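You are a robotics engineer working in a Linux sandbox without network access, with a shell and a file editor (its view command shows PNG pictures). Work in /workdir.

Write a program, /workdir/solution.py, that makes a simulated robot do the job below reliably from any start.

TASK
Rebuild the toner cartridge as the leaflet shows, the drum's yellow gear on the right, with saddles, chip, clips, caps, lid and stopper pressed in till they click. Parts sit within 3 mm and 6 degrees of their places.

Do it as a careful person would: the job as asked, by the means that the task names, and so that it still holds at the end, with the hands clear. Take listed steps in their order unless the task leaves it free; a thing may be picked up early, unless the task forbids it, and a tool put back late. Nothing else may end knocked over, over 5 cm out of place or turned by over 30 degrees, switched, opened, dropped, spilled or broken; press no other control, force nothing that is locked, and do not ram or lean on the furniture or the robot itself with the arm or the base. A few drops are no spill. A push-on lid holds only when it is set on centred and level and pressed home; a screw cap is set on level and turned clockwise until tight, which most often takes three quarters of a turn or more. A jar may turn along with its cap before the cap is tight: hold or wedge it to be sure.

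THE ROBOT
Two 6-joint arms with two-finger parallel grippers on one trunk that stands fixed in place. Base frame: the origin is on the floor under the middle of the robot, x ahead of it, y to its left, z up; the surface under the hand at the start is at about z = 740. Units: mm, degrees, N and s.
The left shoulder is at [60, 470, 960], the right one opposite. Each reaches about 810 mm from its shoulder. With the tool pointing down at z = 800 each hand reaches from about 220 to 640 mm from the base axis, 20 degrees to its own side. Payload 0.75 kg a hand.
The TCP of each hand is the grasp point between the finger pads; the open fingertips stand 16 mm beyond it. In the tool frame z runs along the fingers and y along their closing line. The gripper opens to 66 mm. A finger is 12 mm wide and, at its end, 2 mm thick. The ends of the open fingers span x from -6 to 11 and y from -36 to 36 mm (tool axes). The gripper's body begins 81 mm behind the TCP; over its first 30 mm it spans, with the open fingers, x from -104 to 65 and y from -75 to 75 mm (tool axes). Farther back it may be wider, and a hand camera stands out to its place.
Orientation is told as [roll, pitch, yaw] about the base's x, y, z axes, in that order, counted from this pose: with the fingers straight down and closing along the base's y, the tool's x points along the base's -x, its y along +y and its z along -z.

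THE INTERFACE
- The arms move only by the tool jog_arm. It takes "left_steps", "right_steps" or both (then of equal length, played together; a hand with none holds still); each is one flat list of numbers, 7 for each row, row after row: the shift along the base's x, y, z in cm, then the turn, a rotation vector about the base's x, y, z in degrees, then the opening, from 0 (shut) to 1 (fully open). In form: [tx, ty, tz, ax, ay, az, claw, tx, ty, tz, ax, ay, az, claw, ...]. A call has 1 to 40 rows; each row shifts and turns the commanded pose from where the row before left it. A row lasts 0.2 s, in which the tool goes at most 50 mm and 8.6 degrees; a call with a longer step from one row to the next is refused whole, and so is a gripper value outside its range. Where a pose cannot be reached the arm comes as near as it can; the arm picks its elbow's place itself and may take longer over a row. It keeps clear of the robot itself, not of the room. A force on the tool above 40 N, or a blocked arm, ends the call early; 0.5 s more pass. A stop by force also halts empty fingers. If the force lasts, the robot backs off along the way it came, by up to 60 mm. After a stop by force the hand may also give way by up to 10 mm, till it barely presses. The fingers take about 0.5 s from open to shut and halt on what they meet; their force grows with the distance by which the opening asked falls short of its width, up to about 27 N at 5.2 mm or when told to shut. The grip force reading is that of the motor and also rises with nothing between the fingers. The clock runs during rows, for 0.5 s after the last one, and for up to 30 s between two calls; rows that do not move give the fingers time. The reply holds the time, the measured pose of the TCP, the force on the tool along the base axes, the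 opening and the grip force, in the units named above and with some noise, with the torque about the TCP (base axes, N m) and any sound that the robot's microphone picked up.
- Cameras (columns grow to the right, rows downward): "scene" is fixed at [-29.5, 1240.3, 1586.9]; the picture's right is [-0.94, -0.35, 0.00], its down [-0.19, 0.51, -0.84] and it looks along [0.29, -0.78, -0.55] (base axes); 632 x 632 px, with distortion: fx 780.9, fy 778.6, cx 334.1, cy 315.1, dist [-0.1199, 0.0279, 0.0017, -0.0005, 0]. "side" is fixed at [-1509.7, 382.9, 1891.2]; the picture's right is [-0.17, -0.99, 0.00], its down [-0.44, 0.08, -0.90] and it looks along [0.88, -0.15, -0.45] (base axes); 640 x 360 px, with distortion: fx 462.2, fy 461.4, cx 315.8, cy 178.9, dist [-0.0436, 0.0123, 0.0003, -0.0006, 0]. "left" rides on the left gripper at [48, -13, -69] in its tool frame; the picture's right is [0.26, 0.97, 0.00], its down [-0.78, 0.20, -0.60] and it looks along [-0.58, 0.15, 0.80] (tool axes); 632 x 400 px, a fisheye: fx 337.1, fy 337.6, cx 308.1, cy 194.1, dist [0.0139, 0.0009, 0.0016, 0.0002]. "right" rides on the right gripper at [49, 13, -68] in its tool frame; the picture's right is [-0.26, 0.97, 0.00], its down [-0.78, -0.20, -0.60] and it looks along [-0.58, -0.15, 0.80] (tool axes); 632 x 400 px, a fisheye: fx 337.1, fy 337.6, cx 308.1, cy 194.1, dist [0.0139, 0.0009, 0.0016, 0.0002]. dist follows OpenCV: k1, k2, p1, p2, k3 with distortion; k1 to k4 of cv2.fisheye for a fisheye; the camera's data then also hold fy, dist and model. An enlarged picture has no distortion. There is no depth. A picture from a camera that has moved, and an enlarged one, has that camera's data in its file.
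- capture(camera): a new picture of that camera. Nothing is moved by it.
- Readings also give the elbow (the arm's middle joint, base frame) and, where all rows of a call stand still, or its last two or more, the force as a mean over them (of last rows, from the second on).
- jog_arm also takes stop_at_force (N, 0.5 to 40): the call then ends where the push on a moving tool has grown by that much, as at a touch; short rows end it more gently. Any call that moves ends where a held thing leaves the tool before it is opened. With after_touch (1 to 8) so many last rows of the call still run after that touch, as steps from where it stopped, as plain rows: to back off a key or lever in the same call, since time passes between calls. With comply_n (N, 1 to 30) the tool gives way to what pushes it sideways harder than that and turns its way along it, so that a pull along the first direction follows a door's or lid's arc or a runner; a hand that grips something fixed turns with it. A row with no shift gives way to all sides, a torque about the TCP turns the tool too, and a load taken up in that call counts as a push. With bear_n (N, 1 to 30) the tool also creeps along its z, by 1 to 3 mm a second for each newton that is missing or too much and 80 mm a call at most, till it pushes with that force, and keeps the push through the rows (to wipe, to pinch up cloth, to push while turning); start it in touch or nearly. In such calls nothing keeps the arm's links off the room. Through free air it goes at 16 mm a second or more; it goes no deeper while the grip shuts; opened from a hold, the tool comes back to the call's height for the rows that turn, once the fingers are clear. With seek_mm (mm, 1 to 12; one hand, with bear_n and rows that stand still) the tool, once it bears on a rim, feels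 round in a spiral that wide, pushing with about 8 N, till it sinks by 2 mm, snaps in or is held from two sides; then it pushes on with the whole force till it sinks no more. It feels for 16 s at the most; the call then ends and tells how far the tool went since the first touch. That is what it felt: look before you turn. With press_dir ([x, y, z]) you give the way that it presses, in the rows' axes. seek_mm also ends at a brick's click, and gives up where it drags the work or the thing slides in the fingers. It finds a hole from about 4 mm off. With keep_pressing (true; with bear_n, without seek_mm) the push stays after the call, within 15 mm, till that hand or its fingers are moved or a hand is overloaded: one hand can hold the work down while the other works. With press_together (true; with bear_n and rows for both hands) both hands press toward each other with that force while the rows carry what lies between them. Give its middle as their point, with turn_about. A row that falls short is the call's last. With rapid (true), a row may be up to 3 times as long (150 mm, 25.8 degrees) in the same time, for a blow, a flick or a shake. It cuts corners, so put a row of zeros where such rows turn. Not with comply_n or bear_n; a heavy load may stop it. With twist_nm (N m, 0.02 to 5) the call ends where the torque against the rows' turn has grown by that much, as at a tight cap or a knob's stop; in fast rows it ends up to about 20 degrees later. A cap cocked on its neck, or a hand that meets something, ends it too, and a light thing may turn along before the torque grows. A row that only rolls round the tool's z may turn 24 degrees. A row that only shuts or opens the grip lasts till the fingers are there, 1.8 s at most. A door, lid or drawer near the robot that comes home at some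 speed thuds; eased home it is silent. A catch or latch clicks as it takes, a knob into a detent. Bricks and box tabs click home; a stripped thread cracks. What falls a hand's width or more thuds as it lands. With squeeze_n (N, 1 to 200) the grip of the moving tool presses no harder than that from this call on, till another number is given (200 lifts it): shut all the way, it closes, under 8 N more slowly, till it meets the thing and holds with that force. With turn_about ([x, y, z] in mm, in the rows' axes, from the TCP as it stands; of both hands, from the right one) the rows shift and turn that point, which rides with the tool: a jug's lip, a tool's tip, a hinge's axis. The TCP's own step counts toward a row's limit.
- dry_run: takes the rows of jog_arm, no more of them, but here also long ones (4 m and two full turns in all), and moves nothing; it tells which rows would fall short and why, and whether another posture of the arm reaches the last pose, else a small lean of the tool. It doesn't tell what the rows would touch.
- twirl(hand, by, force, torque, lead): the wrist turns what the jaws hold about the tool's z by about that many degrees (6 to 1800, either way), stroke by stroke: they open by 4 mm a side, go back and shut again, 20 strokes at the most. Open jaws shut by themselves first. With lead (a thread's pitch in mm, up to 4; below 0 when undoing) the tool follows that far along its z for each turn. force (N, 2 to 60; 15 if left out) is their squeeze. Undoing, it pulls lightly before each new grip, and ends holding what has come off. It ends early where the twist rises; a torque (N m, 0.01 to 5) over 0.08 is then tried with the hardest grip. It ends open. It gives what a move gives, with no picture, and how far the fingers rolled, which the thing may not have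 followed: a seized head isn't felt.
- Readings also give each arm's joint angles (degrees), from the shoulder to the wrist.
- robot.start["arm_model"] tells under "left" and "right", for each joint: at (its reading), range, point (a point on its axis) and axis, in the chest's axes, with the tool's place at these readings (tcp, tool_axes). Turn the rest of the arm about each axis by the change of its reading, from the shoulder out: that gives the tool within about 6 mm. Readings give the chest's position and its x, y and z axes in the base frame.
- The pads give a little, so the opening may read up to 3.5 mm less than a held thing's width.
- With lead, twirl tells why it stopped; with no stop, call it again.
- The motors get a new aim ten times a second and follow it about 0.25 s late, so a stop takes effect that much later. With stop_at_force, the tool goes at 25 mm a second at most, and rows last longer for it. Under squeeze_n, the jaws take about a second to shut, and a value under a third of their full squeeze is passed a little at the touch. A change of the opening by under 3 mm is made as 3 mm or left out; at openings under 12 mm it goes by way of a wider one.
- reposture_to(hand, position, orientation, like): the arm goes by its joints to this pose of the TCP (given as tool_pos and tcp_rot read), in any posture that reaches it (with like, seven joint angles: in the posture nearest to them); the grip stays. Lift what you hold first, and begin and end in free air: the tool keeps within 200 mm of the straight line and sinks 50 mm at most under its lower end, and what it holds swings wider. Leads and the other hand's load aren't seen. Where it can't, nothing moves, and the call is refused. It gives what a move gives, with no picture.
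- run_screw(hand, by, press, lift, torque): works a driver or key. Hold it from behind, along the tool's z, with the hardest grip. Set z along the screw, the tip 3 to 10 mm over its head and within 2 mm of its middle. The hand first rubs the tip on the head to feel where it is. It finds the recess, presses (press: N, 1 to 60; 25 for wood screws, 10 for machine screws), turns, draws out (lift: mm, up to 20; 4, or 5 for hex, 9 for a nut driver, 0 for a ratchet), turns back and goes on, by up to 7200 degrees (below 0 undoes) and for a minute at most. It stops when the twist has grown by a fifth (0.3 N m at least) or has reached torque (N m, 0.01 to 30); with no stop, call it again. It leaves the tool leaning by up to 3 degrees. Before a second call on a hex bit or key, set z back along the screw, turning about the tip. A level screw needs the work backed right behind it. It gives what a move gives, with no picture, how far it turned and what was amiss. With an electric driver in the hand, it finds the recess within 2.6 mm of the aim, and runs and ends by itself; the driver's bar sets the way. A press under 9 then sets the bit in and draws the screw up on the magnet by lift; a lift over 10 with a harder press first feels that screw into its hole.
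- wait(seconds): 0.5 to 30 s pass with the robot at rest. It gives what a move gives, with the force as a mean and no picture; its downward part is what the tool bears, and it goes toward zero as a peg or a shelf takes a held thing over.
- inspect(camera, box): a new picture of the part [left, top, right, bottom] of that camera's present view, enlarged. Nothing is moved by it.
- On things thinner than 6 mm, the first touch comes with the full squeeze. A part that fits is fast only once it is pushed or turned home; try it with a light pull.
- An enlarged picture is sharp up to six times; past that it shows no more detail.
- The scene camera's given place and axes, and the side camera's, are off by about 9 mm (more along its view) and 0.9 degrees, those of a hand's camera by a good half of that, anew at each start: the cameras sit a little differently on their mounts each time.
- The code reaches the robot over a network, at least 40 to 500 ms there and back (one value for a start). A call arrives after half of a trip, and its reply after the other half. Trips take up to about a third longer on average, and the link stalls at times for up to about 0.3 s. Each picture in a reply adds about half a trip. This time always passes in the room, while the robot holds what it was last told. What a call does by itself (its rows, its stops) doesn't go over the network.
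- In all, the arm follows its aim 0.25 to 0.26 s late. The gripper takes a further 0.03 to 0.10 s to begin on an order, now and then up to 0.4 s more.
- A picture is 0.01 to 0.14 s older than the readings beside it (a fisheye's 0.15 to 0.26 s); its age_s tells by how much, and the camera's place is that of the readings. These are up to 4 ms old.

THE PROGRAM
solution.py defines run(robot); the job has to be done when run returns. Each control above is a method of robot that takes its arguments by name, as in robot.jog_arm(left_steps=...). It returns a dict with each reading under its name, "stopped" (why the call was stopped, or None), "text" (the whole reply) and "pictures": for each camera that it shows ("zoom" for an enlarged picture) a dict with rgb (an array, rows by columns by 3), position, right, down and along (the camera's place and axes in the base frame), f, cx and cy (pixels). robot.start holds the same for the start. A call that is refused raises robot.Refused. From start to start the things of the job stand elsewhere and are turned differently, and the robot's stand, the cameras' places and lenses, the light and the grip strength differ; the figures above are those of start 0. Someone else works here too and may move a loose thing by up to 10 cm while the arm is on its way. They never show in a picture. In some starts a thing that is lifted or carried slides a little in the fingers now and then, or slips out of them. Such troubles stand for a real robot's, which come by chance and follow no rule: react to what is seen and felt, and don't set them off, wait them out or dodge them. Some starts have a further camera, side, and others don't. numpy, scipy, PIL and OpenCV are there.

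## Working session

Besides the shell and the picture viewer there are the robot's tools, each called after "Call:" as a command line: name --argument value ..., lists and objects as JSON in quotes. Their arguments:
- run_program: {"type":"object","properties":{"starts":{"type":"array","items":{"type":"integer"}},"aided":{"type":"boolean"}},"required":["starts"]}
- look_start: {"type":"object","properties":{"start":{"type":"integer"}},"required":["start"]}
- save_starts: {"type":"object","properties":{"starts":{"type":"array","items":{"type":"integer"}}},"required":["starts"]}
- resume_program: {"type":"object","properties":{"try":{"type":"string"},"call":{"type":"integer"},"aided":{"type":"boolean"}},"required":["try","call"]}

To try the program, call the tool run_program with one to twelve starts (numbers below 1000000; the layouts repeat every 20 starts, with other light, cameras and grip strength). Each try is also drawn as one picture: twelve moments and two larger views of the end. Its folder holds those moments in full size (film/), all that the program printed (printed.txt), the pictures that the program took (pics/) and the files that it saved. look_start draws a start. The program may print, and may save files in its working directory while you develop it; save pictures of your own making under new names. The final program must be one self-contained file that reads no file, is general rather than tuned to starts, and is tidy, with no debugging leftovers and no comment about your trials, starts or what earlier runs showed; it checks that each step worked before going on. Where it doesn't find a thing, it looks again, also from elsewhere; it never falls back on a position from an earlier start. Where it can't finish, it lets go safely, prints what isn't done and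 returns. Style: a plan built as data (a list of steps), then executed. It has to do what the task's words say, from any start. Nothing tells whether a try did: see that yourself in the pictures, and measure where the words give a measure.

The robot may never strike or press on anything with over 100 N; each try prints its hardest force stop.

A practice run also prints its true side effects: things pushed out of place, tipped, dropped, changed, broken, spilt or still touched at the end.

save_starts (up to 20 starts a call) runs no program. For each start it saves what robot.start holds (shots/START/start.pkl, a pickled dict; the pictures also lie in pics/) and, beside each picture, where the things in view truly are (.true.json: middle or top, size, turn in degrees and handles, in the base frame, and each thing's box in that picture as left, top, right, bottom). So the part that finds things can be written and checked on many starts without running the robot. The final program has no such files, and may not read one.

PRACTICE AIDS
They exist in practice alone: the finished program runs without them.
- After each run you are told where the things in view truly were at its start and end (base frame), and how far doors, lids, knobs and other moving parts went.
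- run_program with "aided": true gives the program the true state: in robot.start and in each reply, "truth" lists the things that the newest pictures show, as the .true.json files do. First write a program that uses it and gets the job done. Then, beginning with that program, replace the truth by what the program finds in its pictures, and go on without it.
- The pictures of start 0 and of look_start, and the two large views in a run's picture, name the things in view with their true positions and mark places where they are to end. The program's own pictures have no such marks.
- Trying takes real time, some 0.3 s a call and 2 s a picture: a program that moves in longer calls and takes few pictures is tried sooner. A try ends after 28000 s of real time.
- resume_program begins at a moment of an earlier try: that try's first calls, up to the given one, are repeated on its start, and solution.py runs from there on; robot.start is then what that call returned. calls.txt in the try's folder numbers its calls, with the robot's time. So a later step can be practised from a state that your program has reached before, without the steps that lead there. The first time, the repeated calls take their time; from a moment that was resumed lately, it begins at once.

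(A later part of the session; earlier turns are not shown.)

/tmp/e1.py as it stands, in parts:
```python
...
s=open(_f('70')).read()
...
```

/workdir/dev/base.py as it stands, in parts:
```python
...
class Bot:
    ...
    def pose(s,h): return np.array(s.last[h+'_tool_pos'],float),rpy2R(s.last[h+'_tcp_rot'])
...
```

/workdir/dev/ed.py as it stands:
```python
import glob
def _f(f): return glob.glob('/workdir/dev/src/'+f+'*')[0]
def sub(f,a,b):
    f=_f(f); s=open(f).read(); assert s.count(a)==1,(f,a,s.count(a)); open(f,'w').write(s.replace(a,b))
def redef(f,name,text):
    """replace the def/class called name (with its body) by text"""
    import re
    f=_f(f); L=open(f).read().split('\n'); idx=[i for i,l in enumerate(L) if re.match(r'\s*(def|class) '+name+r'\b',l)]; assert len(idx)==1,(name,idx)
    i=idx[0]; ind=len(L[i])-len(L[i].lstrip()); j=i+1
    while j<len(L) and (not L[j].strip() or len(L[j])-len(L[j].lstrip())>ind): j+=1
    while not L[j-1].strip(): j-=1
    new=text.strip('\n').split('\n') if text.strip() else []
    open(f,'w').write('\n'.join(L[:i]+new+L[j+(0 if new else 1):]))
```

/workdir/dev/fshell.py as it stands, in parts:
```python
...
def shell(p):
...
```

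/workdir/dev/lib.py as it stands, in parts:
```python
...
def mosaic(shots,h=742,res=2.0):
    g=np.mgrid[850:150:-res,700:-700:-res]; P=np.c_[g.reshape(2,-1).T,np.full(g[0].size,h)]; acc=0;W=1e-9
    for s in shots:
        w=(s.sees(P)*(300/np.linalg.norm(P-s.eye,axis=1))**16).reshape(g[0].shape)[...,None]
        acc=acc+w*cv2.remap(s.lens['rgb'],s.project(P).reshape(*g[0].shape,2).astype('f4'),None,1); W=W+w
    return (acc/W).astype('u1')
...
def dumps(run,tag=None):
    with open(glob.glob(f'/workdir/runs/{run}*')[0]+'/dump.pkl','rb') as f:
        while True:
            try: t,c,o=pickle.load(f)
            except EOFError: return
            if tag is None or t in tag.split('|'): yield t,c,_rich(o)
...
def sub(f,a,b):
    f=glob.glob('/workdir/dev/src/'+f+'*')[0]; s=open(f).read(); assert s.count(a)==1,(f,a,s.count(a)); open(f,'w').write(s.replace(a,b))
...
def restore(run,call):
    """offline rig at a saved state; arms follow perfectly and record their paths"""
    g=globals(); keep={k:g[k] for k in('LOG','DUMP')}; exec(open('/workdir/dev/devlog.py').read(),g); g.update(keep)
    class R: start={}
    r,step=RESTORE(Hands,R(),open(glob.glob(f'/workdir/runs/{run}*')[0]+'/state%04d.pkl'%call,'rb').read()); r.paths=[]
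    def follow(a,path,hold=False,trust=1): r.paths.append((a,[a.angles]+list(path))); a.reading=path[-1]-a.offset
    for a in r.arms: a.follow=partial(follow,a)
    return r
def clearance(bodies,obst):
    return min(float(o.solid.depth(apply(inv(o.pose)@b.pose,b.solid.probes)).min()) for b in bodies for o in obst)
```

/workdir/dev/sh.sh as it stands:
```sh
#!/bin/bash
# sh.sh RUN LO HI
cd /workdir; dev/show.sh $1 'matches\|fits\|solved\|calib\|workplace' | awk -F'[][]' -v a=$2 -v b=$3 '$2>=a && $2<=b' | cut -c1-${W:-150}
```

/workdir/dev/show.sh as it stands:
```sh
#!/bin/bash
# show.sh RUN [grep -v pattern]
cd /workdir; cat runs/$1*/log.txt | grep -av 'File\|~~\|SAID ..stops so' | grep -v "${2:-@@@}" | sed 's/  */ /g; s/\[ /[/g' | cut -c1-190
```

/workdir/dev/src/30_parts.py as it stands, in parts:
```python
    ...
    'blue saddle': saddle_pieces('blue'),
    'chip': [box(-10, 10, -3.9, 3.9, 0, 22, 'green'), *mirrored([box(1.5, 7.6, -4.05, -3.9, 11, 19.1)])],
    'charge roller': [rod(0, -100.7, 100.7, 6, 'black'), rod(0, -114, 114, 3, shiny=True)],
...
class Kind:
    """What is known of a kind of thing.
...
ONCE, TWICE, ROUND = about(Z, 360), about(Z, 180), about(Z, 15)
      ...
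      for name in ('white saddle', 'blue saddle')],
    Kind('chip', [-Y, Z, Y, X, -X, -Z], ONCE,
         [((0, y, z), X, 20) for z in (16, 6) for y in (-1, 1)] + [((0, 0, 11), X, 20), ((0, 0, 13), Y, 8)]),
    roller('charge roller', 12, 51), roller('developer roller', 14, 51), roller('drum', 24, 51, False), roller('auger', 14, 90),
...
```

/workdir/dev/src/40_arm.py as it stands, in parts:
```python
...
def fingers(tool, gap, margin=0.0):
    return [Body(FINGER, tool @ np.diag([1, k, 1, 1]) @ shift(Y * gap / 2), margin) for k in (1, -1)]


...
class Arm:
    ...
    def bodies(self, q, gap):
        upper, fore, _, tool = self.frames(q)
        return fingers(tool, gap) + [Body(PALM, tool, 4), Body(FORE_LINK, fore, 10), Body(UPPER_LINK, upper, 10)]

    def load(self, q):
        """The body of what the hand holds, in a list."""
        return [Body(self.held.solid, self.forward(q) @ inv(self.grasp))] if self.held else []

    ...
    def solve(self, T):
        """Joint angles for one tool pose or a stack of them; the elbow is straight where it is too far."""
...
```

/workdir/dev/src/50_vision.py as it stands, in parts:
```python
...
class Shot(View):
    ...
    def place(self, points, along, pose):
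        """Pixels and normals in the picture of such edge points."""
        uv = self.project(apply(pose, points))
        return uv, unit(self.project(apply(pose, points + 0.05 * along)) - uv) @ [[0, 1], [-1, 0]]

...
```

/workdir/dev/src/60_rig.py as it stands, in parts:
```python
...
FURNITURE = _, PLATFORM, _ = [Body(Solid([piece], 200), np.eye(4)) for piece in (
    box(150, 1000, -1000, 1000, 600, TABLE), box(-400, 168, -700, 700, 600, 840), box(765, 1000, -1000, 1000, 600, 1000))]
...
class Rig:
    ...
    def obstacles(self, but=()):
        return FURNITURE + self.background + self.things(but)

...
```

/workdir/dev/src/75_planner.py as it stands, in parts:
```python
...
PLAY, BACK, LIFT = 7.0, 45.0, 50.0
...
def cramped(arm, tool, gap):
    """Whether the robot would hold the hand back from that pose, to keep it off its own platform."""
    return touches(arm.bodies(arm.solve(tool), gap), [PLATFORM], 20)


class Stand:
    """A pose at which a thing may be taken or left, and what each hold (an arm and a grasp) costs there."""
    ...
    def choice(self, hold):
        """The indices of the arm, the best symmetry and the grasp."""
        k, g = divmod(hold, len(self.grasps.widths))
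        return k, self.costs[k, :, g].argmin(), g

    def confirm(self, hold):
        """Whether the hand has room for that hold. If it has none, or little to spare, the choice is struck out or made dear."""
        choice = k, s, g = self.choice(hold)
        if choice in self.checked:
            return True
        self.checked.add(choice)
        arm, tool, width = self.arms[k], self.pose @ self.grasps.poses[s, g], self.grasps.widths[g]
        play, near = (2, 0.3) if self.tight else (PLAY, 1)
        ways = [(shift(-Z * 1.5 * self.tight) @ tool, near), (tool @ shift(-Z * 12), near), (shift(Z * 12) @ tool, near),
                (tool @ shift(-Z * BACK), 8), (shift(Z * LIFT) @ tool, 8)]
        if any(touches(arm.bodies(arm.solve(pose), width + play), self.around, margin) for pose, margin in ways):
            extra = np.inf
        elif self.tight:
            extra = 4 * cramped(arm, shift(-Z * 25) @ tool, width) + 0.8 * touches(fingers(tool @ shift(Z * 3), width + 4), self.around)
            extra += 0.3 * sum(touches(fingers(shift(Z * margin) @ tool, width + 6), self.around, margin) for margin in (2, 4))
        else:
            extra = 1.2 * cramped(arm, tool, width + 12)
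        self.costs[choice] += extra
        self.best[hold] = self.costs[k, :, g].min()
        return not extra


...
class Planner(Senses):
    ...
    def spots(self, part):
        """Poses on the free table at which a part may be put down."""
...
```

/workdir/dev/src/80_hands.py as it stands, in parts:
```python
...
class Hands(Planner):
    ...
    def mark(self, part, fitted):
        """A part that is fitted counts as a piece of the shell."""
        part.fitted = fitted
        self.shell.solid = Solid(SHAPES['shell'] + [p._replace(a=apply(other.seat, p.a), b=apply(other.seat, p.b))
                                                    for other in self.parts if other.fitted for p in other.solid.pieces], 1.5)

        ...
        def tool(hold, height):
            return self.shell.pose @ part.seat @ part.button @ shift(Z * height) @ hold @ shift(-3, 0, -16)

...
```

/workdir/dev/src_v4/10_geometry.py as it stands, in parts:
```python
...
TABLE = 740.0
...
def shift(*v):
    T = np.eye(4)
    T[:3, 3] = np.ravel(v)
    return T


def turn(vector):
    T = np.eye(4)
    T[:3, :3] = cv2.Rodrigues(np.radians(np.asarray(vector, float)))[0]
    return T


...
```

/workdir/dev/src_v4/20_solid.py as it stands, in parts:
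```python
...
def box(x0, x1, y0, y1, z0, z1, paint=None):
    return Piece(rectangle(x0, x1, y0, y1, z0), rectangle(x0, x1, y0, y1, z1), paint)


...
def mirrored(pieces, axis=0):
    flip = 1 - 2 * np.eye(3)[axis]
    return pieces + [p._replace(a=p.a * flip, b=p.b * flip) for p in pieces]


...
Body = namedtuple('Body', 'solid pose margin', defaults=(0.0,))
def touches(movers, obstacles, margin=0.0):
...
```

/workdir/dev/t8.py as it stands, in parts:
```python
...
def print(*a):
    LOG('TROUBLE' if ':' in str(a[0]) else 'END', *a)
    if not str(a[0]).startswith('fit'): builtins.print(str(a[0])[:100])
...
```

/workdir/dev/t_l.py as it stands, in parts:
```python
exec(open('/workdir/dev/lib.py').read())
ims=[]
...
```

```bash
cd /workdir; W=170 dev/sh.sh 043_start63 900 970; grep -a "background\|edge\|recognise cover" runs/043_start63/log.txt; python3 - <<'E'
import json
for st in range(20):
    T=json.load(open(f'/workdir/shots/{st}/pics/000_scene.true.json'))['things']
    print(st,[(t['name'].split()[-1],int(t['centre'][0]),int(t['centre'][1]),int(t['yaw'])) for t in T if t['size'][0]>200 and ('roller' not in t['name']) and 'auger' not in t['name']])
E
```

```text
[902] find shell 0.65 [-1.46 -0.72 0.06 0.05 0.55 0.13]
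[902] STATE 15
[902] STEP 15 fit the clip
[902] plan clip 0.5 R(397,-180,up2)0°w13=0.2 R(370,-111,up2)0°w13=0.2
[906] last look clip 1.36 [-0.38 0.5 1.55 -0.01 0.04 1.05]
[906] take clip right 25 [-0.31 0.5 1.55 -0.01 0.04 1.05]
[908] approach 2 0.16
[909] close in 0.42 [-0.36 0.33 0.42]
[910] gripped 12.0 13 [-0.82 0.19 -0.96 -0.35 0.15 0.39]
[912] in hand clip 0.94 [-0.47 -0.02 1.21 -0.07 -0.8 -0. ] 12.0 True
[915] shell [1.31 0.84 0.57 -0.03 -0.04 -0.1 ]
[915] in hand clip 0.95 [-0.17 -0.09 0.25 0.01 -0.03 0.05] 12.0 True
[915] joint 0.68 0.87 [1.14 0.83 0.97 -0.06 -0.04 -0.11]
[918] observer True
[921] shell [-0.41 0.28 0.15 0.05 -0. 0.16] [0.8 -1.24 -0.48 0.06 0. -0.2 ]
[921] in hand clip 0.94 [0.47 0.19 -0.76 -0.05 -0.06 0.01] 12.0 True
[921] joint 0.65 0.91 [-0.24 0.15 -0.15 0.14 -0. 0.19]
[922] approach 1 0.41
[923] down (0, 0) [0.08 0.69 7.25 0.08 0.69 7.25]
[924] press 4 [-0.85 -1.07 -4.7 ] [-1.6 -0.6 2.2] 12.0
[925] SAID ['heard: snap']
[925] press 8 [-0.63 -0.96 -7.1 ] [-3.9 -2.5 9.9] 12.0
[925] pressed True [1.06 0.08 0.16 1.06 0.08 0.16]
[931] find shell 0.66 [-0.35 -0.31 -0.1 0.37 0.29 -0.35]
[931] STATE 16
[931] STEP 16 fit the cover
[931] TROUBLE fit the cover: no grasp takes the cover from where it lies to its place
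[933] STEP 16 fit the cover
[935] find shell 0.7 [-0.01 0.19 0.07 0.29 0.23 0.12]
[935] TROUBLE fit the cover: no grasp takes the cover from where it lies to its place
[937] STEP 16 fit the cover
[939] find shell 0.65 [0.39 -0.16 0.27 -0.04 0.21 -0.02]
[939] TROUBLE fit the cover: no grasp takes the cover from where it lies to its place
[941] STEP 16 fit the cover
[943] find shell 0.68 [-0.27 0.22 -0.05 0.02 0.34 -0.01]
[943] TROUBLE fit the cover: no grasp takes the cover from where it lies to its place
[945] STEP 16 fit the cover
[947] find shell 0.66 [-0.06 0.01 0.34 0.05 0.24 0.01]
[947] TROUBLE fit the cover: no grasp takes the cover from where it lies to its place
[949] STEP 16 fit the cover
[951] find shell 0.66 [0.18 -0.28 0.31 -0.03 0.26 -0.02]
[951] TROUBLE fit the cover: no grasp takes the cover from where it lies to its place
[953] STEP 16 fit the cover
[955] find shell 0.7 [0.03 -0.11 0.23 0.04 0.25 -0.03]
[955] TROUBLE fit the cover: no grasp takes the cover from where it lies to its place
[957] STEP 16 fit the cover
[959] find shell 0.69 [-0.11 0.04 0.21 -0.07 0.19 0.06]
[959] TROUBLE fit the cover: no grasp takes the cover from where it lies to its place
[961] STEP 17 draw the hands back
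[965] STATE 18
[965] TROUBLE Not done: fit the cover, draw the hands back.
[965] cpu 182.01
[116] edge 294.0 rack [535.   320.98 749.94] 0.41
[119]   recognise cover 1.37 1.37 [ 691.17 -424.46  744.69] [ 0. -0.  1.] -61
[131] background {-460: 750, -240: 650, -180: 650, -120: 650, -60: 650, 0: 650, 60: 650, 120: 650, 200: 730}
0 [('shell', 531, 76, -92), ('drum', 577, 350, 63), ('wiper', 333, -227, 117), ('cover', 602, -261, 91), ('lid', 494, -241, -86)]
1 [('shell', 498, -10, -89), ('drum', 541, 313, -82), ('wiper', 330, -389, -79), ('cover', 593, -388, -127), ('lid', 410, -310, -90)]
2 [('shell', 539, -137, -107), ('drum', 635, 256, -58), ('wiper', 327, -387, 87), ('cover', 659, -421, 28), ('lid', 446, -470, -83)]
3 [('shell', 531, 5, -87), ('drum', 608, 344, -70), ('wiper', 404, -422, 106), ('cover', 693, -427, 119), ('lid', 510, -310, -90)]
4 [('shell', 548, -11, -90), ('drum', 591, 311, -69), ('wiper', 421, -317, -96), ('cover', 704, -394, -138), ('lid', 497, -297, 84)]
5 [('shell', 464, -24, -84), ('drum', 527, 267, -86), ('wiper', 334, -360, -90), ('cover', 542, -319, -111), ('lid', 390, -378, -93)]
6 [('shell', 520, -105, -86), ('drum', 494, 189, -119), ('wiper', 340, -514, -58), ('cover', 589, -422, 85), ('lid', 487, -394, -89)]
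7 [('shell', 494, 40, -90), ('drum', 646, 413, -76), ('wiper', 629, -275, -101), ('cover', 513, -287, -95), ('lid', 417, -246, 83)]
8 [('shell', 553, -36, -101), ('drum', 595, 281, -76), ('wiper', 357, -391, -116), ('cover', 650, -392, -32), ('lid', 460, -360, -90)]
9 [('shell', 554, -23, -85), ('drum', 577, 281, -80), ('wiper', 363, -390, 101), ('cover', 563, -356, -74), ('lid', 450, -309, -90)]
10 [('shell', 511, 46, 73), ('drum', 589, 359, -109), ('wiper', 272, 136, -88), ('cover', 663, -308, 167), ('lid', 465, -265, -91)]
11 [('shell', 543, 38, -91), ('drum', 608, 417, -71), ('wiper', 310, -354, 84), ('cover', 612, -276, -70), ('lid', 486, -262, -88)]
12 [('shell', 520, -69, -80), ('drum', 547, 282, -99), ('wiper', 380, -413, -79), ('cover', 581, -451, -116), ('lid', 458, -372, -90)]
13 [('shell', 501, -24, -91), ('drum', 609, 290, -85), ('wiper', 380, -372, 78), ('cover', 618, -240, -88), ('lid', 463, -343, -90)]
14 [('shell', 559, 19, -70), ('drum', 643, 353, -74), ('wiper', 425, -326, -88), ('cover', 629, -349, -97), ('lid', 508, -358, 76)]
15 [('shell', 532, 32, -78), ('drum', 554, 351, -88), ('wiper', 401, -197, 88), ('cover', 614, -369, 91), ('lid', 460, -260, -90)]
16 [('shell', 452, 20, -91), ('drum', 459, 326, -71), ('wiper', 341, -397, 29), ('cover', 503, -320, -90), ('lid', 574, -284, 87)]
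17 [('shell', 498, 72, -90), ('drum', 581, 382, -97), ('wiper', 371, -252, -91), ('cover', 636, -259, -98), ('lid', 454, -240, 79)]
18 [('shell', 578, -10, 97), ('drum', 585, 409, 92), ('wiper', 421, -351, -106), ('cover', 626, -325, -97), ('lid', 505, -317, -89)]
19 [('shell', 530, 81, -89), ('drum', 521, 386, -111), ('wiper', 362, -248, -66), ('cover', 601, -204, -96), ('lid', 477, -247, 84)]
```

```bash
cd /workdir; export OMP_NUM_THREADS=1 OPENBLAS_NUM_THREADS=1; cat > dev/t_m.py <<'E'
exec(open('/workdir/dev/lib.py').read())
def report(name,s):
    n=int(np.isfinite(s.best).sum()); ok=[]
    for h in np.argsort(s.best):
        while np.isfinite(s.best[h]) and not s.confirm(h): pass
        if np.isfinite(s.best[h]):
            k,sy,g=s.choice(h); T=s.pose@s.grasps.poses[sy,g]
            ok.append('%s w%d z(%.2f %.2f %.2f) x%.0f c%.1f'%('LR'[k],s.grasps.widths[g],*T[:3,2],s.grasps.poses[sy,g][0,3],s.best[h]))
    print(name,n,len(ok)); print('   ','\n    '.join(ok[:14]))
r=restore('043_start58',290); part=r.parts[1]; r.place=r.shell.pose
around=r.obstacles([part])
print(part.pose)
report('start',Stand(r.arms,part.kind,part.pose,around))
report('end',Stand(r.arms,part.kind,r.place@part.seat,around,tight=True))
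sp=r.spots(part); print(len(sp),sorted({tuple(np.round(p[:2,3],-1)) for p in sp}))
for p in r.parts: print(p.name,p.middle)
r=restore('043_start63',931); part=r.parts[-1]; r.place=r.shell.pose
around=r.obstacles([part])
report('start',Stand(r.arms,part.kind,part.pose,around))
report('start nobg',Stand(r.arms,part.kind,part.pose,FURNITURE))
report('start table',Stand(r.arms,part.kind,part.pose,FURNITURE[:2]))
E
python3 dev/t_m.py
```

```text
[[ -0.    -0.77   0.63 320.78]
 [  0.    -0.63  -0.77 137.54]
 [  1.     0.     0.   746.  ]
 [  0.     0.     0.     1.  ]]
start 61 53
    L w14 z(0.00 -0.00 -1.00) x12 c0.1
    L w14 z(0.00 -0.00 -1.00) x12 c0.1
    L w14 z(0.00 -0.00 -1.00) x14 c0.1
    L w14 z(-0.08 0.10 -0.99) x13 c0.1
    L w14 z(0.08 -0.10 -0.99) x14 c0.1
    L w14 z(-0.16 0.20 -0.97) x12 c0.1
    L w14 z(-0.24 0.30 -0.92) x11 c0.2
    L w14 z(0.00 -0.00 -1.00) x14 c0.3
    L w14 z(0.00 -0.00 -1.00) x14 c0.3
    L w14 z(0.00 -0.00 -1.00) x16 c0.3
    L w14 z(0.00 -0.00 -1.00) x12 c0.3
    L w14 z(-0.08 0.10 -0.99) x13 c0.3
    L w14 z(-0.08 0.10 -0.99) x13 c0.3
    L w14 z(-0.08 0.10 -0.99) x15 c0.3
end 340 0
    
720 [(np.float64(310.0), np.float64(-440.0)), (np.float64(310.0), np.float64(-340.0)), (np.float64(310.0), np.float64(-280.0)), (np.float64(310.0), np.float64(100.0)), (np.float64(310.0), np.float64(260.0)), (np.float64(310.0), np.float64(320.0)), (np.float64(310.0), np.float64(390.0)), (np.float64(320.0), np.float64(-440.0)), (np.float64(320.0), np.float64(-430.0)), (np.float64(320.0), np.float64(-350.0)), (np.float64(320.0), np.float64(-340.0)), (np.float64(320.0), np.float64(-290.0)), (np.float64(320.0), np.float64(-280.0)), (np.float64(320.0), np.float64(100.0)), (np.float64(320.0), np.float64(110.0)), (np.float64(320.0), np.float64(250.0)), (np.float64(320.0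), np.float64(260.0)), (np.float64(320.0), np.float64(310.0)), (np.float64(320.0), np.float64(320.0)), (np.float64(320.0), np.float64(380.0)), (np.float64(320.0), np.float64(390.0)), (np.float64(320.0), np.float64(400.0)), (np.float64(330.0), np.float64(-440.0)), (np.float64(330.0), np.float64(-430.0)), (np.float64(330.0), np.float64(-350.0)), (np.float64(330.0), np.float64(-340.0)), (np.float64(330.0), np.float64(-290.0)), (np.float64(330.0), np.float64(-280.0)), (np.float64(330.0), np.float64(100.0)), (np.float64(330.0), np.float64(110.0)), (np.float64(330.0), np.float64(250.0)), (np.float64(330.0), np.float64(260.0)), (np.float64(330.0), np.float64(310.0)), (np.float64(330.0), np.float64(320.0)), (np.float64(330.0), np.float64(380.0)), (np.float64(330.0), np.float64(390.0)), (np.float64(330.0), np.float64(400.0)), (np.float64(340.0), np.float64(-390.0)), (np.float64(340.0), np.float64(440.0)), (np.float64(350.0), np.float64(-400.0)), (np.float64(350.0), np.float64(-390.0)), (np.float64(350.0), np.float64(-380.0)), (np.float64(350.0), np.float64(430.0)), (np.float64(350.0), np.float64(440.0)), (np.float64(360.0), np.float64(-400.0)), (np.float64(360.0), np.float64(-390.0)), (np.float64(360.0), np.float64(-380.0)), (np.float64(360.0), np.float64(-320.0)), (np.float64(360.0), np.float64(-310.0)), (np.float64(360.0), np.float64(430.0)), (np.float64(360.0), np.float64(440.0)), (np.float64(370.0), np.float64(-320.0)), (np.float64(370.0), np.float64(-310.0)), (np.float64(370.0), np.float64(-260.0)), (np.float64(380.0), np.float64(-260.0)), (np.float64(380.0), np.float64(-250.0)), (np.float64(390.0), np.float64(-260.0)), (np.float64(390.0), np.float64(-250.0)), (np.float64(390.0), np.float64(460.0)), (np.float64(390.0), np.float64(470.0)), (np.float64(400.0), np.float64(-180.0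)), (np.float64(400.0), np.float64(460.0)), (np.float64(400.0), np.float64(470.0)), (np.float64(410.0), np.float64(-190.0)), (np.float64(410.0), np.float64(-180.0)), (np.float64(410.0), np.float64(-170.0)), (np.float64(420.0), np.float64(-190.0)), (np.float64(420.0), np.float64(-180.0)), (np.float64(420.0), np.float64(-170.0)), (np.float64(430.0), np.float64(-460.0)), (np.float64(440.0), np.float64(-470.0)), (np.float64(440.0), np.float64(-460.0)), (np.float64(450.0), np.float64(-470.0)), (np.float64(450.0), np.float64(-460.0)), (np.float64(490.0), np.float64(460.0)), (np.float64(500.0), np.float64(460.0)), (np.float64(500.0), np.float64(470.0)), (np.float64(510.0), np.float64(-140.0)), (np.float64(510.0), np.float64(-130.0)), (np.float64(510.0), np.float64(460.0)), (np.float64(510.0), np.float64(470.0)), (np.float64(520.0), np.float64(-140.0)), (np.float64(520.0), np.float64(-130.0)), (np.float64(520.0), np.float64(80.0)), (np.float64(520.0), np.float64(140.0)), (np.float64(530.0), np.float64(70.0)), (np.float64(530.0), np.float64(80.0)), (np.float64(530.0), np.float64(130.0)), (np.float64(530.0), np.float64(140.0)), (np.float64(540.0), np.float64(-100.0)), (np.float64(540.0), np.float64(-90.0)), (np.float64(540.0), np.float64(-80.0)), (np.float64(540.0), np.float64(-10.0)), (np.float64(540.0), np.float64(0.0)), (np.float64(540.0), np.float64(10.0)), (np.float64(540.0), np.float64(70.0)), (np.float64(540.0), np.float64(80.0)), (np.float64(540.0), np.float64(130.0)), (np.float64(540.0), np.float64(140.0)), (np.float64(550.0), np.float64(-340.0)), (np.float64(550.0), np.float64(-280.0)), (np.float64(550.0), np.float64(-220.0)), (np.float64(550.0), np.float64(-160.0)), (np.float64(550.0), np.float64(-100.0)), (np.float64(550.0), np.float64(-90.0)), (np.float64(550.0), np.float64(-80.0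)), (np.float64(550.0), np.float64(-10.0)), (np.float64(550.0), np.float64(0.0)), (np.float64(550.0), np.float64(10.0)), (np.float64(560.0), np.float64(-350.0)), (np.float64(560.0), np.float64(-340.0)), (np.float64(560.0), np.float64(-290.0)), (np.float64(560.0), np.float64(-280.0)), (np.float64(560.0), np.float64(-230.0)), (np.float64(560.0), np.float64(-220.0)), (np.float64(560.0), np.float64(-170.0)), (np.float64(560.0), np.float64(-160.0)), (np.float64(570.0), np.float64(-350.0)), (np.float64(570.0), np.float64(-340.0)), (np.float64(570.0), np.float64(-290.0)), (np.float64(570.0), np.float64(-280.0)), (np.float64(570.0), np.float64(-230.0)), (np.float64(570.0), np.float64(-220.0)), (np.float64(570.0), np.float64(-170.0)), (np.float64(570.0), np.float64(-160.0)), (np.float64(570.0), np.float64(-50.0)), (np.float64(570.0), np.float64(-40.0)), (np.float64(570.0), np.float64(40.0)), (np.float64(570.0), np.float64(50.0)), (np.float64(580.0), np.float64(-120.0)), (np.float64(580.0), np.float64(-50.0)), (np.float64(580.0), np.float64(-40.0)), (np.float64(580.0), np.float64(40.0)), (np.float64(580.0), np.float64(50.0)), (np.float64(580.0), np.float64(100.0)), (np.float64(580.0), np.float64(160.0)), (np.float64(580.0), np.float64(220.0)), (np.float64(590.0), np.float64(-130.0)), (np.float64(590.0), np.float64(-120.0)), (np.float64(590.0), np.float64(-110.0)), (np.float64(590.0), np.float64(100.0)), (np.float64(590.0), np.float64(110.0)), (np.float64(590.0), np.float64(160.0)), (np.float64(590.0), np.float64(170.0)), (np.float64(590.0), np.float64(220.0)), (np.float64(590.0), np.float64(230.0)), (np.float64(600.0), np.float64(-130.0)), (np.float64(600.0), np.float64(-120.0)), (np.float64(600.0), np.float64(-110.0)), (np.float64(600.0), np.float64(100.0)), (np.float64(600.0), np.float64(110.0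)), (np.float64(600.0), np.float64(160.0)), (np.float64(600.0), np.float64(170.0)), (np.float64(600.0), np.float64(220.0)), (np.float64(600.0), np.float64(230.0))]
chip [490.37 -73.39 756.17]
white saddle [325.53 131.74 746.  ]
blue saddle [322.36 -30.87 746.  ]
charge roller [407.7  282.1  762.03]
developer roller [505.01 320.18 763.11]
drum [579.72 407.46 757.31]
auger [456.97 300.93 762.58]
lid [ 500.18 -318.64  750.53]
wiper [ 416.87 -352.87  745.99]
stopper [ 320.61 -191.87  750.77]
cap [322.21  44.89 746.  ]
cap [366.64 180.03 746.  ]
clip [ 329.51 -102.9   747.35]
clip [322.29 180.01 746.95]
cover [ 622.05 -326.65  744.71]
start 20 0
    
start nobg 20 20
    R w48 z(0.24 -0.44 -0.87) x-72 c2.7
    R w48 z(0.24 -0.44 -0.87) x-72 c2.7
    R w48 z(0.24 -0.44 -0.87) x-67 c2.9
    R w48 z(0.24 -0.44 -0.87) x-67 c2.9
    R w48 z(0.19 -0.34 -0.92) x-103 c3.2
    R w48 z(0.19 -0.34 -0.92) x-103 c3.2
    R w48 z(0.19 -0.34 -0.92) x-98 c3.3
    R w48 z(0.19 -0.34 -0.92) x-98 c3.3
    R w48 z(0.24 -0.44 -0.87) x-104 c3.4
    R w48 z(0.24 -0.44 -0.87) x-104 c3.4
    R w48 z(0.12 -0.23 -0.97) x-102 c3.4
    R w48 z(0.12 -0.23 -0.97) x-102 c3.4
    R w48 z(0.24 -0.44 -0.87) x-99 c3.5
    R w48 z(0.24 -0.44 -0.87) x-99 c3.5
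start table 20 20
    R w48 z(0.24 -0.44 -0.87) x-72 c2.7
    R w48 z(0.24 -0.44 -0.87) x-72 c2.7
    R w48 z(0.24 -0.44 -0.87) x-67 c2.9
    R w48 z(0.24 -0.44 -0.87) x-67 c2.9
    R w48 z(0.19 -0.34 -0.92) x-103 c3.2
    R w48 z(0.19 -0.34 -0.92) x-103 c3.2
    R w48 z(0.19 -0.34 -0.92) x-98 c3.3
    R w48 z(0.19 -0.34 -0.92) x-98 c3.3
    R w48 z(0.24 -0.44 -0.87) x-104 c3.4
    R w48 z(0.24 -0.44 -0.87) x-104 c3.4
    R w48 z(0.12 -0.23 -0.97) x-102 c3.4
    R w48 z(0.12 -0.23 -0.97) x-102 c3.4
    R w48 z(0.24 -0.44 -0.87) x-99 c3.5
    R w48 z(0.24 -0.44 -0.87) x-99 c3.5
```

```bash
cd /workdir; export OMP_NUM_THREADS=1 OPENBLAS_NUM_THREADS=1; cat > dev/t_m.py <<'E'
exec(open('/workdir/dev/lib.py').read())
def why(s,n=12):
    for h in np.argsort(s.best)[:n]:
        k,sy,g=s.choice(h); arm=s.arms[k]; tool=s.pose@s.grasps.poses[sy,g]; width=s.grasps.widths[g]
        play, near = (2, 0.3) if s.tight else (PLAY, 1)
        ways = [(shift(-Z * 1.5 * s.tight) @ tool, near), (tool @ shift(-Z * 12), near), (shift(Z * 12) @ tool, near),(tool @ shift(-Z * BACK), 8), (shift(Z * LIFT) @ tool, 8)]
        out=[]
        for w,(pose,m) in enumerate(ways):
            for bi,b in enumerate(arm.bodies(arm.solve(pose),width+play)):
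                for oi,o in enumerate(s.around):
                    if touches([b],[o],m): out.append(f'w{w}b{bi}o{oi}({clearance([b],[o]):.1f})')
        print('LR'[k],width,np.round(tool[:3,2],2),np.round(s.grasps.poses[sy,g][:3,3],1),round(float(s.best[h]),2),*out)
r=restore('043_start58',290); part=r.parts[1]; r.place=r.shell.pose
print(r.shell.pose)
around=r.obstacles([part])
why(Stand(r.arms,part.kind,r.place@part.seat,around,tight=True),30)
r=restore('043_start63',931); part=r.parts[-1]; r.place=r.shell.pose
around=r.obstacles([part])
why(Stand(r.arms,part.kind,part.pose,around),20)
E
python3 dev/t_m.py; python3 - <<'E'
exec(open('/workdir/dev/lib.py').read())
s=next(dumps('043_start63','survey'))[2]
Image.fromarray(mosaic(s,res=1.2)).save('/workdir/dev/m.png')
E
```

```text
[[  0.    -1.     0.   421.06]
 [  1.     0.     0.    -4.  ]
 [  0.     0.     1.   740.  ]
 [  0.     0.     0.     1.  ]]
R 14 [ 0.  0. -1.] [ 3.  0. 17.] 0.0 w0b0o4(-0.9) w0b1o4(-3.8) w1b1o4(0.1) w2b1o4(0.1)
R 14 [-0. -0. -1.] [ 3. -0. 17.] 0.0 w0b0o4(-0.9) w0b1o4(-3.8) w1b1o4(0.1) w2b1o4(0.1)
R 14 [ 0.  0. -1.] [-1.  -0.  19.5] 0.0 w0b0o4(-2.9) w0b1o4(-1.0)
R 14 [ 0.  0. -1.] [ 5.   0.  19.5] 0.0 w0b0o4(-1.0) w0b1o4(-2.9)
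R 14 [-0.   -0.13 -0.99] [-1.9  0.  17.3] 0.03 w0b0o4(-3.6) w0b1o4(-1.1) w1b0o4(0.1) w2b0o4(0.1)
R 14 [-0.   -0.13 -0.99] [-1.9 -0.  17.3] 0.03 w0b0o4(-3.6) w0b1o4(-1.1) w1b0o4(0.1) w2b0o4(0.1)
R 14 [-0.   -0.13 -0.99] [ 4.  -0.  16.5] 0.03 w0b0o4(-1.1) w0b1o4(-3.6) w1b1o4(0.1) w2b1o4(0.1)
R 14 [-0.   -0.13 -0.99] [ 4.   0.  16.5] 0.03 w0b0o4(-1.1) w0b1o4(-3.6) w1b1o4(0.1) w2b1o4(0.1)
R 14 [-0.   -0.13 -0.99] [ 0.1 -0.  19.8] 0.03 w0b0o4(-2.6) w0b1o4(-1.0)
R 14 [-0.   -0.13 -0.99] [-3.9  0.  19.8] 0.03 w0b0o4(-2.6) w0b1o4(-1.0)
R 14 [-0.   -0.13 -0.99] [ 2.  0. 19.] 0.03 w0b0o4(-1.0) w0b1o4(-2.6)
R 14 [-0.   -0.13 -0.99] [ 6.  0. 19.] 0.03 w0b0o4(-1.0) w0b1o4(-2.6)
R 14 [ 0.  0. -1.] [-3.  -0.  20.5] 0.05 w0b0o4(-2.6) w0b1o4(-1.0)
R 14 [ 0.  0. -1.] [ 3.   0.  20.5] 0.05 w0b0o4(-1.0) w0b1o4(-2.6)
R 14 [ 0.  0. -1.] [ 5.  0. 23.] 0.05 w0b1o4(-2.0)
R 14 [ 0.  0. -1.] [-1. -0. 23.] 0.05 w0b0o4(-2.0)
R 14 [-0.   -0.13 -0.99] [-1.5  0.  20.8] 0.08 w0b0o4(-2.6) w0b1o4(-1.0)
R 14 [-0.   -0.13 -0.99] [-1.5 -0.  20.8] 0.08 w0b0o4(-2.6) w0b1o4(-1.0)
R 14 [-0.   -0.13 -0.99] [ 4.5  0.  20. ] 0.08 w0b0o4(-1.0) w0b1o4(-2.6)
R 14 [-0.   -0.13 -0.99] [ 4.5 -0.  20. ] 0.08 w0b0o4(-1.0) w0b1o4(-2.6)
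R 14 [-0.   -0.13 -0.99] [-3.5  0.  23.3] 0.08 w0b0o4(-1.8) w0b1o4(-0.1)
R 14 [-0.   -0.13 -0.99] [ 0.5 -0.  23.3] 0.08 w0b0o4(-2.0) w0b1o4(-0.1)
R 14 [-0.   -0.13 -0.99] [ 2.5  0.  22.5] 0.08 w0b0o4(-0.1) w0b1o4(-1.8)
R 14 [-0.   -0.13 -0.99] [ 6.5  0.  22.5] 0.08 w0b0o4(-0.1) w0b1o4(-2.0)
R 14 [ 0.    0.26 -0.97] [-5. -0. 16.] 0.14 w0b0o4(-4.0) w0b1o4(-3.3) w1b0o4(0.1) w1b1o4(-2.8) w2b0o4(-0.7) w2b1o4(0.3) w3b0o4(7.4) w3b1o4(7.5)
R 14 [ 0.    0.26 -0.97] [-5.  0. 16.] 0.14 w0b0o4(-4.0) w0b1o4(-3.3) w1b0o4(0.1) w1b1o4(-2.8) w2b0o4(-0.7) w2b1o4(0.3) w3b0o4(7.4) w3b1o4(7.5)
R 14 [ 0.    0.26 -0.97] [-3.  -0.  18.5] 0.14 w0b0o4(-2.6) w0b1o4(-1.6) w1b0o4(0.1) w1b1o4(-0.4) w2b0o4(0.1)
R 14 [ 0.    0.26 -0.97] [ 0.8  0.  17.5] 0.14 w0b0o4(-3.3) w0b1o4(-4.0) w1b0o4(-2.8) w1b1o4(0.1) w2b0o4(0.3) w2b1o4(-0.7) w3b0o4(7.5) w3b1o4(7.4)
R 14 [ 0.    0.26 -0.97] [ 0.8  0.  17.5] 0.14 w0b0o4(-3.3) w0b1o4(-4.0) w1b0o4(-2.8) w1b1o4(0.1) w2b0o4(0.3) w2b1o4(-0.7) w3b0o4(7.5) w3b1o4(7.4)
R 14 [ 0.    0.26 -0.97] [ 2.8  0.  20. ] 0.14 w0b0o4(-1.6) w0b1o4(-2.6) w1b0o4(-0.4) w1b1o4(0.1) w2b1o4(0.1)
R 48 [ 0.24 -0.44 -0.87] [-72.3   0.   16.5] 2.73 w3b2o3(8.9)
R 48 [ 0.24 -0.44 -0.87] [-72.3  -0.   16.5] 2.73 w3b2o3(8.9)
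R 48 [ 0.24 -0.44 -0.87] [-67.2   0.   19.5] 2.87 w3b2o3(8.9)
R 48 [ 0.24 -0.44 -0.87] [-67.2   0.   19.5] 2.87 w3b2o3(8.9)
R 48 [ 0.19 -0.34 -0.92] [-103.2    0.    17.5] 3.2 w3b2o3(-3.1) w4b2o3(10.8)
R 48 [ 0.19 -0.34 -0.92] [-103.2   -0.    17.5] 3.2 w3b2o3(-3.1) w4b2o3(10.8)
R 48 [ 0.19 -0.34 -0.92] [-97.6   0.   19.8] 3.27 w3b2o3(-3.1) w4b2o3(10.8)
R 48 [ 0.19 -0.34 -0.92] [-97.6   0.   19.8] 3.27 w3b2o3(-3.1) w4b2o3(10.8)
R 48 [ 0.24 -0.44 -0.87] [-104.3    0.    16.5] 3.35 w0b2o3(0.7) w1b2o3(-4.6) w2b2o3(0.7) w3b2o3(-6.5) w4b2o3(0.7)
R 48 [ 0.24 -0.44 -0.87] [-104.3   -0.    16.5] 3.35 w0b2o3(0.7) w1b2o3(-4.6) w2b2o3(0.7) w3b2o3(-6.5) w4b2o3(0.7)
R 48 [ 0.12 -0.23 -0.97] [-101.9   -0.    18.3] 3.37 w3b2o3(11.6)
R 48 [ 0.12 -0.23 -0.97] [-101.9    0.    18.3] 3.37 w3b2o3(11.6)
R 48 [ 0.24 -0.44 -0.87] [-99.2   0.   19.5] 3.46 w0b2o3(0.7) w1b2o3(-4.6) w2b2o3(0.7) w3b2o3(-6.5) w4b2o3(0.7)
R 48 [ 0.24 -0.44 -0.87] [-99.2   0.   19.5] 3.46 w0b2o3(0.7) w1b2o3(-4.6) w2b2o3(0.7) w3b2o3(-6.5) w4b2o3(0.7)
R 48 [ 0.12 -0.23 -0.97] [-96.1   0.   19.9] 3.48 w3b2o3(11.6)
R 48 [ 0.12 -0.23 -0.97] [-96.1   0.   19.9] 3.48 w3b2o3(11.6)
R 48 [ 0.3  -0.53 -0.79] [-105.4   -0.    15.3] 3.79 w0b2o3(-8.4) w1b2o3(-9.8) w2b2o3(-8.4) w3b1o3(6.4) w3b2o3(-8.0) w4b2o3(-3.4)
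R 48 [ 0.3  -0.53 -0.79] [-105.4    0.    15.3] 3.79 w0b2o3(-8.4) w1b2o3(-9.8) w2b2o3(-8.4) w3b1o3(6.4) w3b2o3(-8.0) w4b2o3(-3.4)
R 48 [ 0.3  -0.53 -0.79] [-100.6    0.    18.9] 4.0 w0b2o3(-8.4) w1b2o3(-9.8) w2b2o3(-8.4) w3b0o3(7.9) w3b2o3(-8.0) w4b2o3(-3.4)
R 48 [ 0.3  -0.53 -0.79] [-100.6    0.    18.9] 4.0 w0b2o3(-8.4) w1b2o3(-9.8) w2b2o3(-8.4) w3b0o3(7.9) w3b2o3(-8.0) w4b2o3(-3.4)
```

View /workdir/dev/m.png

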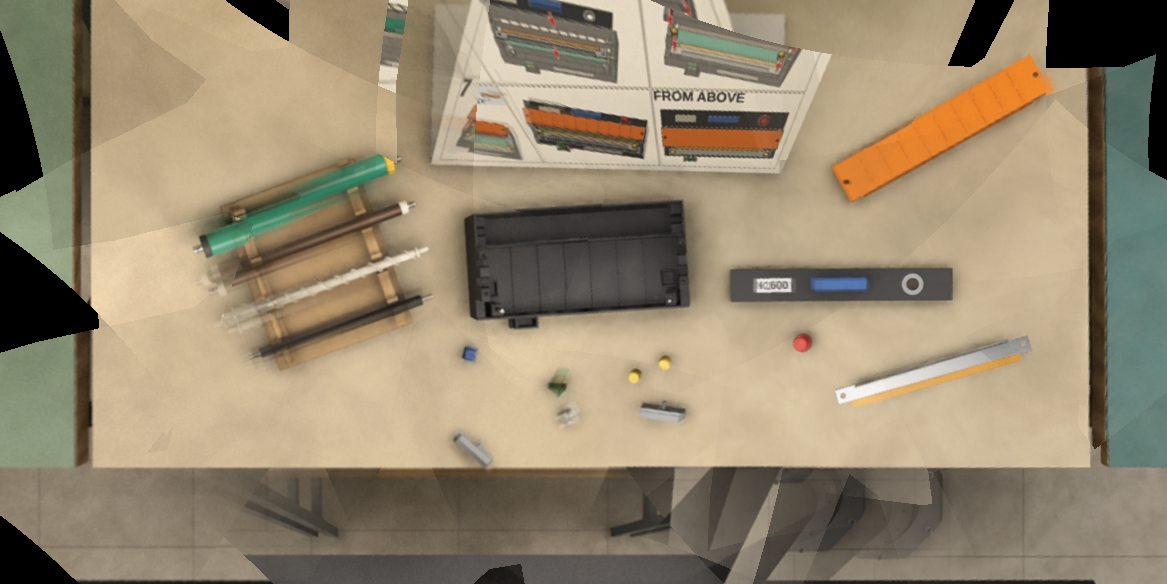

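```bash
cd /workdir; export OMP_NUM_THREADS=1 OPENBLAS_NUM_THREADS=1; cp -r dev/src dev/src_v5; python3 - <<'E'
exec(open('/workdir/dev/ed.py').read())
sub('30',"""    'chip': [box(-10, 10, -3.9, 3.9, 0, 22, 'green'), *mirrored([box(1.5, 7.6, -4.05, -3.9, 11, 19.1)])],""",
"""    'chip': [box(-10, 10, -3.9, 3.9, 0, 22, 'green'), *mirrored(mirrored([box(1.5, 7.6, -4.05, -3.9, 11, 19.1)]), 1)],""")
sub('30',"""    Kind('chip', [-Y, Z, Y, X, -X, -Z], ONCE,
         [((0, y, z), X, 20) for z in (16, 6) for y in (-1, 1)] + [((0, 0, 11), X, 20), ((0, 0, 13), Y, 8)]),""",
"""    Kind('chip', [-Y, Z, X, -Z], TWICE, [((0, -1, 16), X, 20), ((0, -1, 6), X, 20), ((0, 0, 11), X, 20), ((0, 0, 13), Y, 8)]),""")
sub('75',"""        ways = [(shift(-Z * 1.5 * self.tight) @ tool, near), (tool @ shift(-Z * 12), near), (shift(Z * 12) @ tool, near),
                (tool @ shift(-Z * BACK), 8), (shift(Z * LIFT) @ tool, 8)]
        if any(touches(arm.bodies(arm.solve(pose), width + play), self.around, margin) for pose, margin in ways):
            extra = np.inf
        elif self.tight:
            extra = 4 * cramped(arm, shift(-Z * 25) @ tool, width) + 0.8 * touches(fingers(tool @ shift(Z * 3), width + 4), self.around)
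            extra += 0.3 * sum(touches(fingers(shift(Z * margin) @ tool, width + 6), self.around, margin) for margin in (2, 4))
        else:
            extra = 1.2 * cramped(arm, tool, width + 12)
""","""        close = shift(-Z * 1.5 * self.tight) @ tool, tool @ shift(-Z * 12), shift(Z * 12) @ tool
        far = tool @ shift(-Z * BACK), shift(Z * LIFT) @ tool

        def crowded(poses, margin):
            return any(touches(arm.bodies(arm.solve(pose), width + play), self.around, margin) for pose in poses)

        extra = np.inf if crowded(close + far, near) else 3 * crowded(far, 8)
        if extra < np.inf and self.tight:
            extra += 4 * cramped(arm, shift(-Z * 25) @ tool, width) + 0.8 * touches(fingers(tool @ shift(Z * 3), width + 4), self.around)
            extra += 0.3 * sum(touches(fingers(shift(Z * margin) @ tool, width + 6), self.around, margin) for margin in (2, 4))
        elif extra < np.inf:
            extra += 1.2 * cramped(arm, tool, width + 12)
""")
E
cat > dev/t_n.py <<'E'
exec(open('/workdir/dev/lib.py').read())
r=restore('043_start58',290)
for p in r.parts: p.fitted=False
def best(s):
    while True:
        h=s.best.argmin()
        if not np.isfinite(s.best[h]): return '  inf'
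        if s.confirm(h): return '%s%4.1f'%('LR'[s.choice(h)[0]],s.best[h])
places=[(x,y,f) for f in(-90,90) for x,y in((350,0),(365,0),(380,0),(395,0),(410,0),(425,0),(440,0),(380,50),(380,100),(420,50),(420,100))]
print(' '*17,*['%5d'%p[0] for p in places]); print(' '*17,*['%5d'%p[1] for p in places])
r.mark(r.parts[0],False)
for p in r.parts:
    row=[]
    for x,y,f in places:
        P=shift(x,y,TABLE)@turn(Z*f)
        row.append(best(Stand(r.arms,p.kind,shift(Z*p.drop)@P@p.seat,FURNITURE+[Body(r.shell.solid,P)],tight=True)))
    print('%-17s'%p.name,*row,flush=True); r.mark(p,True)
E
time python3 dev/t_n.py
```

```text
                    350   365   380   395   410   425   440   380   380   420   420   350   365   380   395   410   425   440   380   380   420   420
                      0     0     0     0     0     0     0    50   100    50   100     0     0     0     0     0     0     0    50   100    50   100
chip              L 0.4 L 0.4 L 0.4 L 0.4 L 0.4 L 0.4 L 0.4 L 0.4 L 0.4 L 0.4 L 0.4 R 0.4 R 0.4 R 0.4 R 0.5 R 0.6 R 0.7 R 0.7 R 0.7 L 0.7 R 1.2 L 1.0
white saddle      R 2.7 R 2.6 R 2.5 R 2.5 R 2.5 R 2.5 R 2.5 L 2.4 L 2.2 L 2.7 L 2.2 L 2.5 L 2.5 L 2.5 L 2.7 L 3.1   inf   inf L 2.5 L 2.6 L 2.4 L 2.5
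blue saddle       L 2.7 L 2.6 L 2.5 L 2.5 L 2.5 L 2.5 L 2.5 L 2.8 L 2.9 L 2.6 L 2.7 R 2.5 R 2.5 R 2.5 R 2.7 R 3.1   inf   inf L 3.1 L 2.4   inf L 2.6
charge roller     L 0.0 L 0.0 L 0.0 L 0.0 L 0.0 L 0.0 L 0.1 L 0.0 L 0.0 L 0.0 L 0.0 L 0.0 L 0.0 L 0.1 L 0.1 L 0.1 L 0.2 L 0.2 L 0.0 L 0.0 L 0.0 L 0.0
developer roller  L 0.4 L 0.4 L 0.4 L 0.4 L 0.4 L 0.4 L 0.5 L 0.4 L 0.4 L 0.4 L 0.4 L 0.4 L 0.4 L 0.5 L 0.5 L 0.7 L 0.7 L 0.8 L 0.4 L 0.4 L 0.4 L 0.4
drum              L 0.3 L 0.3 L 0.3 L 0.3 L 0.3 L 0.3 L 0.3 L 0.3 L 0.3 L 0.3 L 0.3 L 0.4 L 0.5 L 0.6 L 0.7 L 0.8 L 1.0 L 1.2 L 0.4 L 0.3 L 0.6 L 0.4
auger             L 0.7 L 0.7 L 0.8 L 0.9 L 0.9 L 1.2 L 1.5 L 0.7 L 0.7 L 0.7 L 0.7 L 0.7 L 0.7 L 0.7 L 0.7 L 0.7 L 0.7 L 0.7 L 0.7 L 0.7 L 0.7 L 0.7
lid               L 0.1 L 0.1 L 0.1 L 0.2 L 0.2 L 0.3 L 0.4 L 0.1 L 0.1 L 0.1 L 0.1 L 0.1 L 0.1 L 0.1 L 0.1 L 0.1 L 0.1 L 0.1 L 0.1 L 0.1 L 0.1 L 0.1
wiper             L 0.1 L 0.1 L 0.1 L 0.1 L 0.1 L 0.1 L 0.1 L 0.1 L 0.1 L 0.1 L 0.1 L 0.1 L 0.2 L 0.2 L 0.3 L 0.3 L 0.5 L 0.6 L 0.1 L 0.1 L 0.2 L 0.1
stopper           R 0.1 R 0.1 R 0.1 R 0.1 R 0.1 R 0.1 R 0.1 R 0.1 L 0.1 R 0.2 L 0.2 L 0.1 L 0.1 L 0.1 L 0.1 L 0.1 L 0.1 L 0.1 L 0.1 L 0.1 L 0.1 L 0.1
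cap               L 0.2 L 0.2 L 0.2 L 0.2 L 0.2 L 0.2 L 0.2 L 0.2 L 0.2 L 0.2 L 0.2 R 0.2 R 0.2 R 0.2 R 0.2 R 0.2 R 0.2 R 0.2 R 0.2 R 0.3 R 0.2 R 0.3
cap               R 0.2 R 0.2 R 0.2 R 0.2 R 0.2 R 0.2 R 0.2 R 0.2 R 0.2 R 0.2 R 0.3 L 0.2 L 0.2 L 0.2 L 0.2 L 0.2 L 0.2 L 0.2 L 0.2 L 0.2 L 0.2 L 0.2
clip              L 0.2 L 0.2 L 0.2 L 0.2 L 0.2 L 0.2 L 0.2 L 0.2 L 0.2 L 0.2 L 0.2 R 0.2 R 0.2 R 0.2 R 0.2 R 0.2 R 0.2 R 0.3 R 0.3 R 0.3 R 0.3 R 0.4
clip              R 0.2 R 0.2 R 0.2 R 0.2 R 0.2 R 0.2 R 0.2 R 0.2 R 0.2 R 0.2 R 0.3 L 0.2 L 0.2 L 0.2 L 0.2 L 0.2 L 0.2 L 0.3 L 0.2 L 0.2 L 0.2 L 0.2
cover             L 0.0 L 0.0 L 0.0 L 0.0 L 0.0 L 0.1 L 0.1 L 0.0 L 0.0 L 0.0 L 0.0 L 0.0 L 0.0 L 0.0 L 0.1 L 0.1 L 0.1 L 0.2 L 0.0 L 0.0 L 0.0 L 0.0
real	3m4.329s
user	3m0.546s
sys	0m3.238s
```

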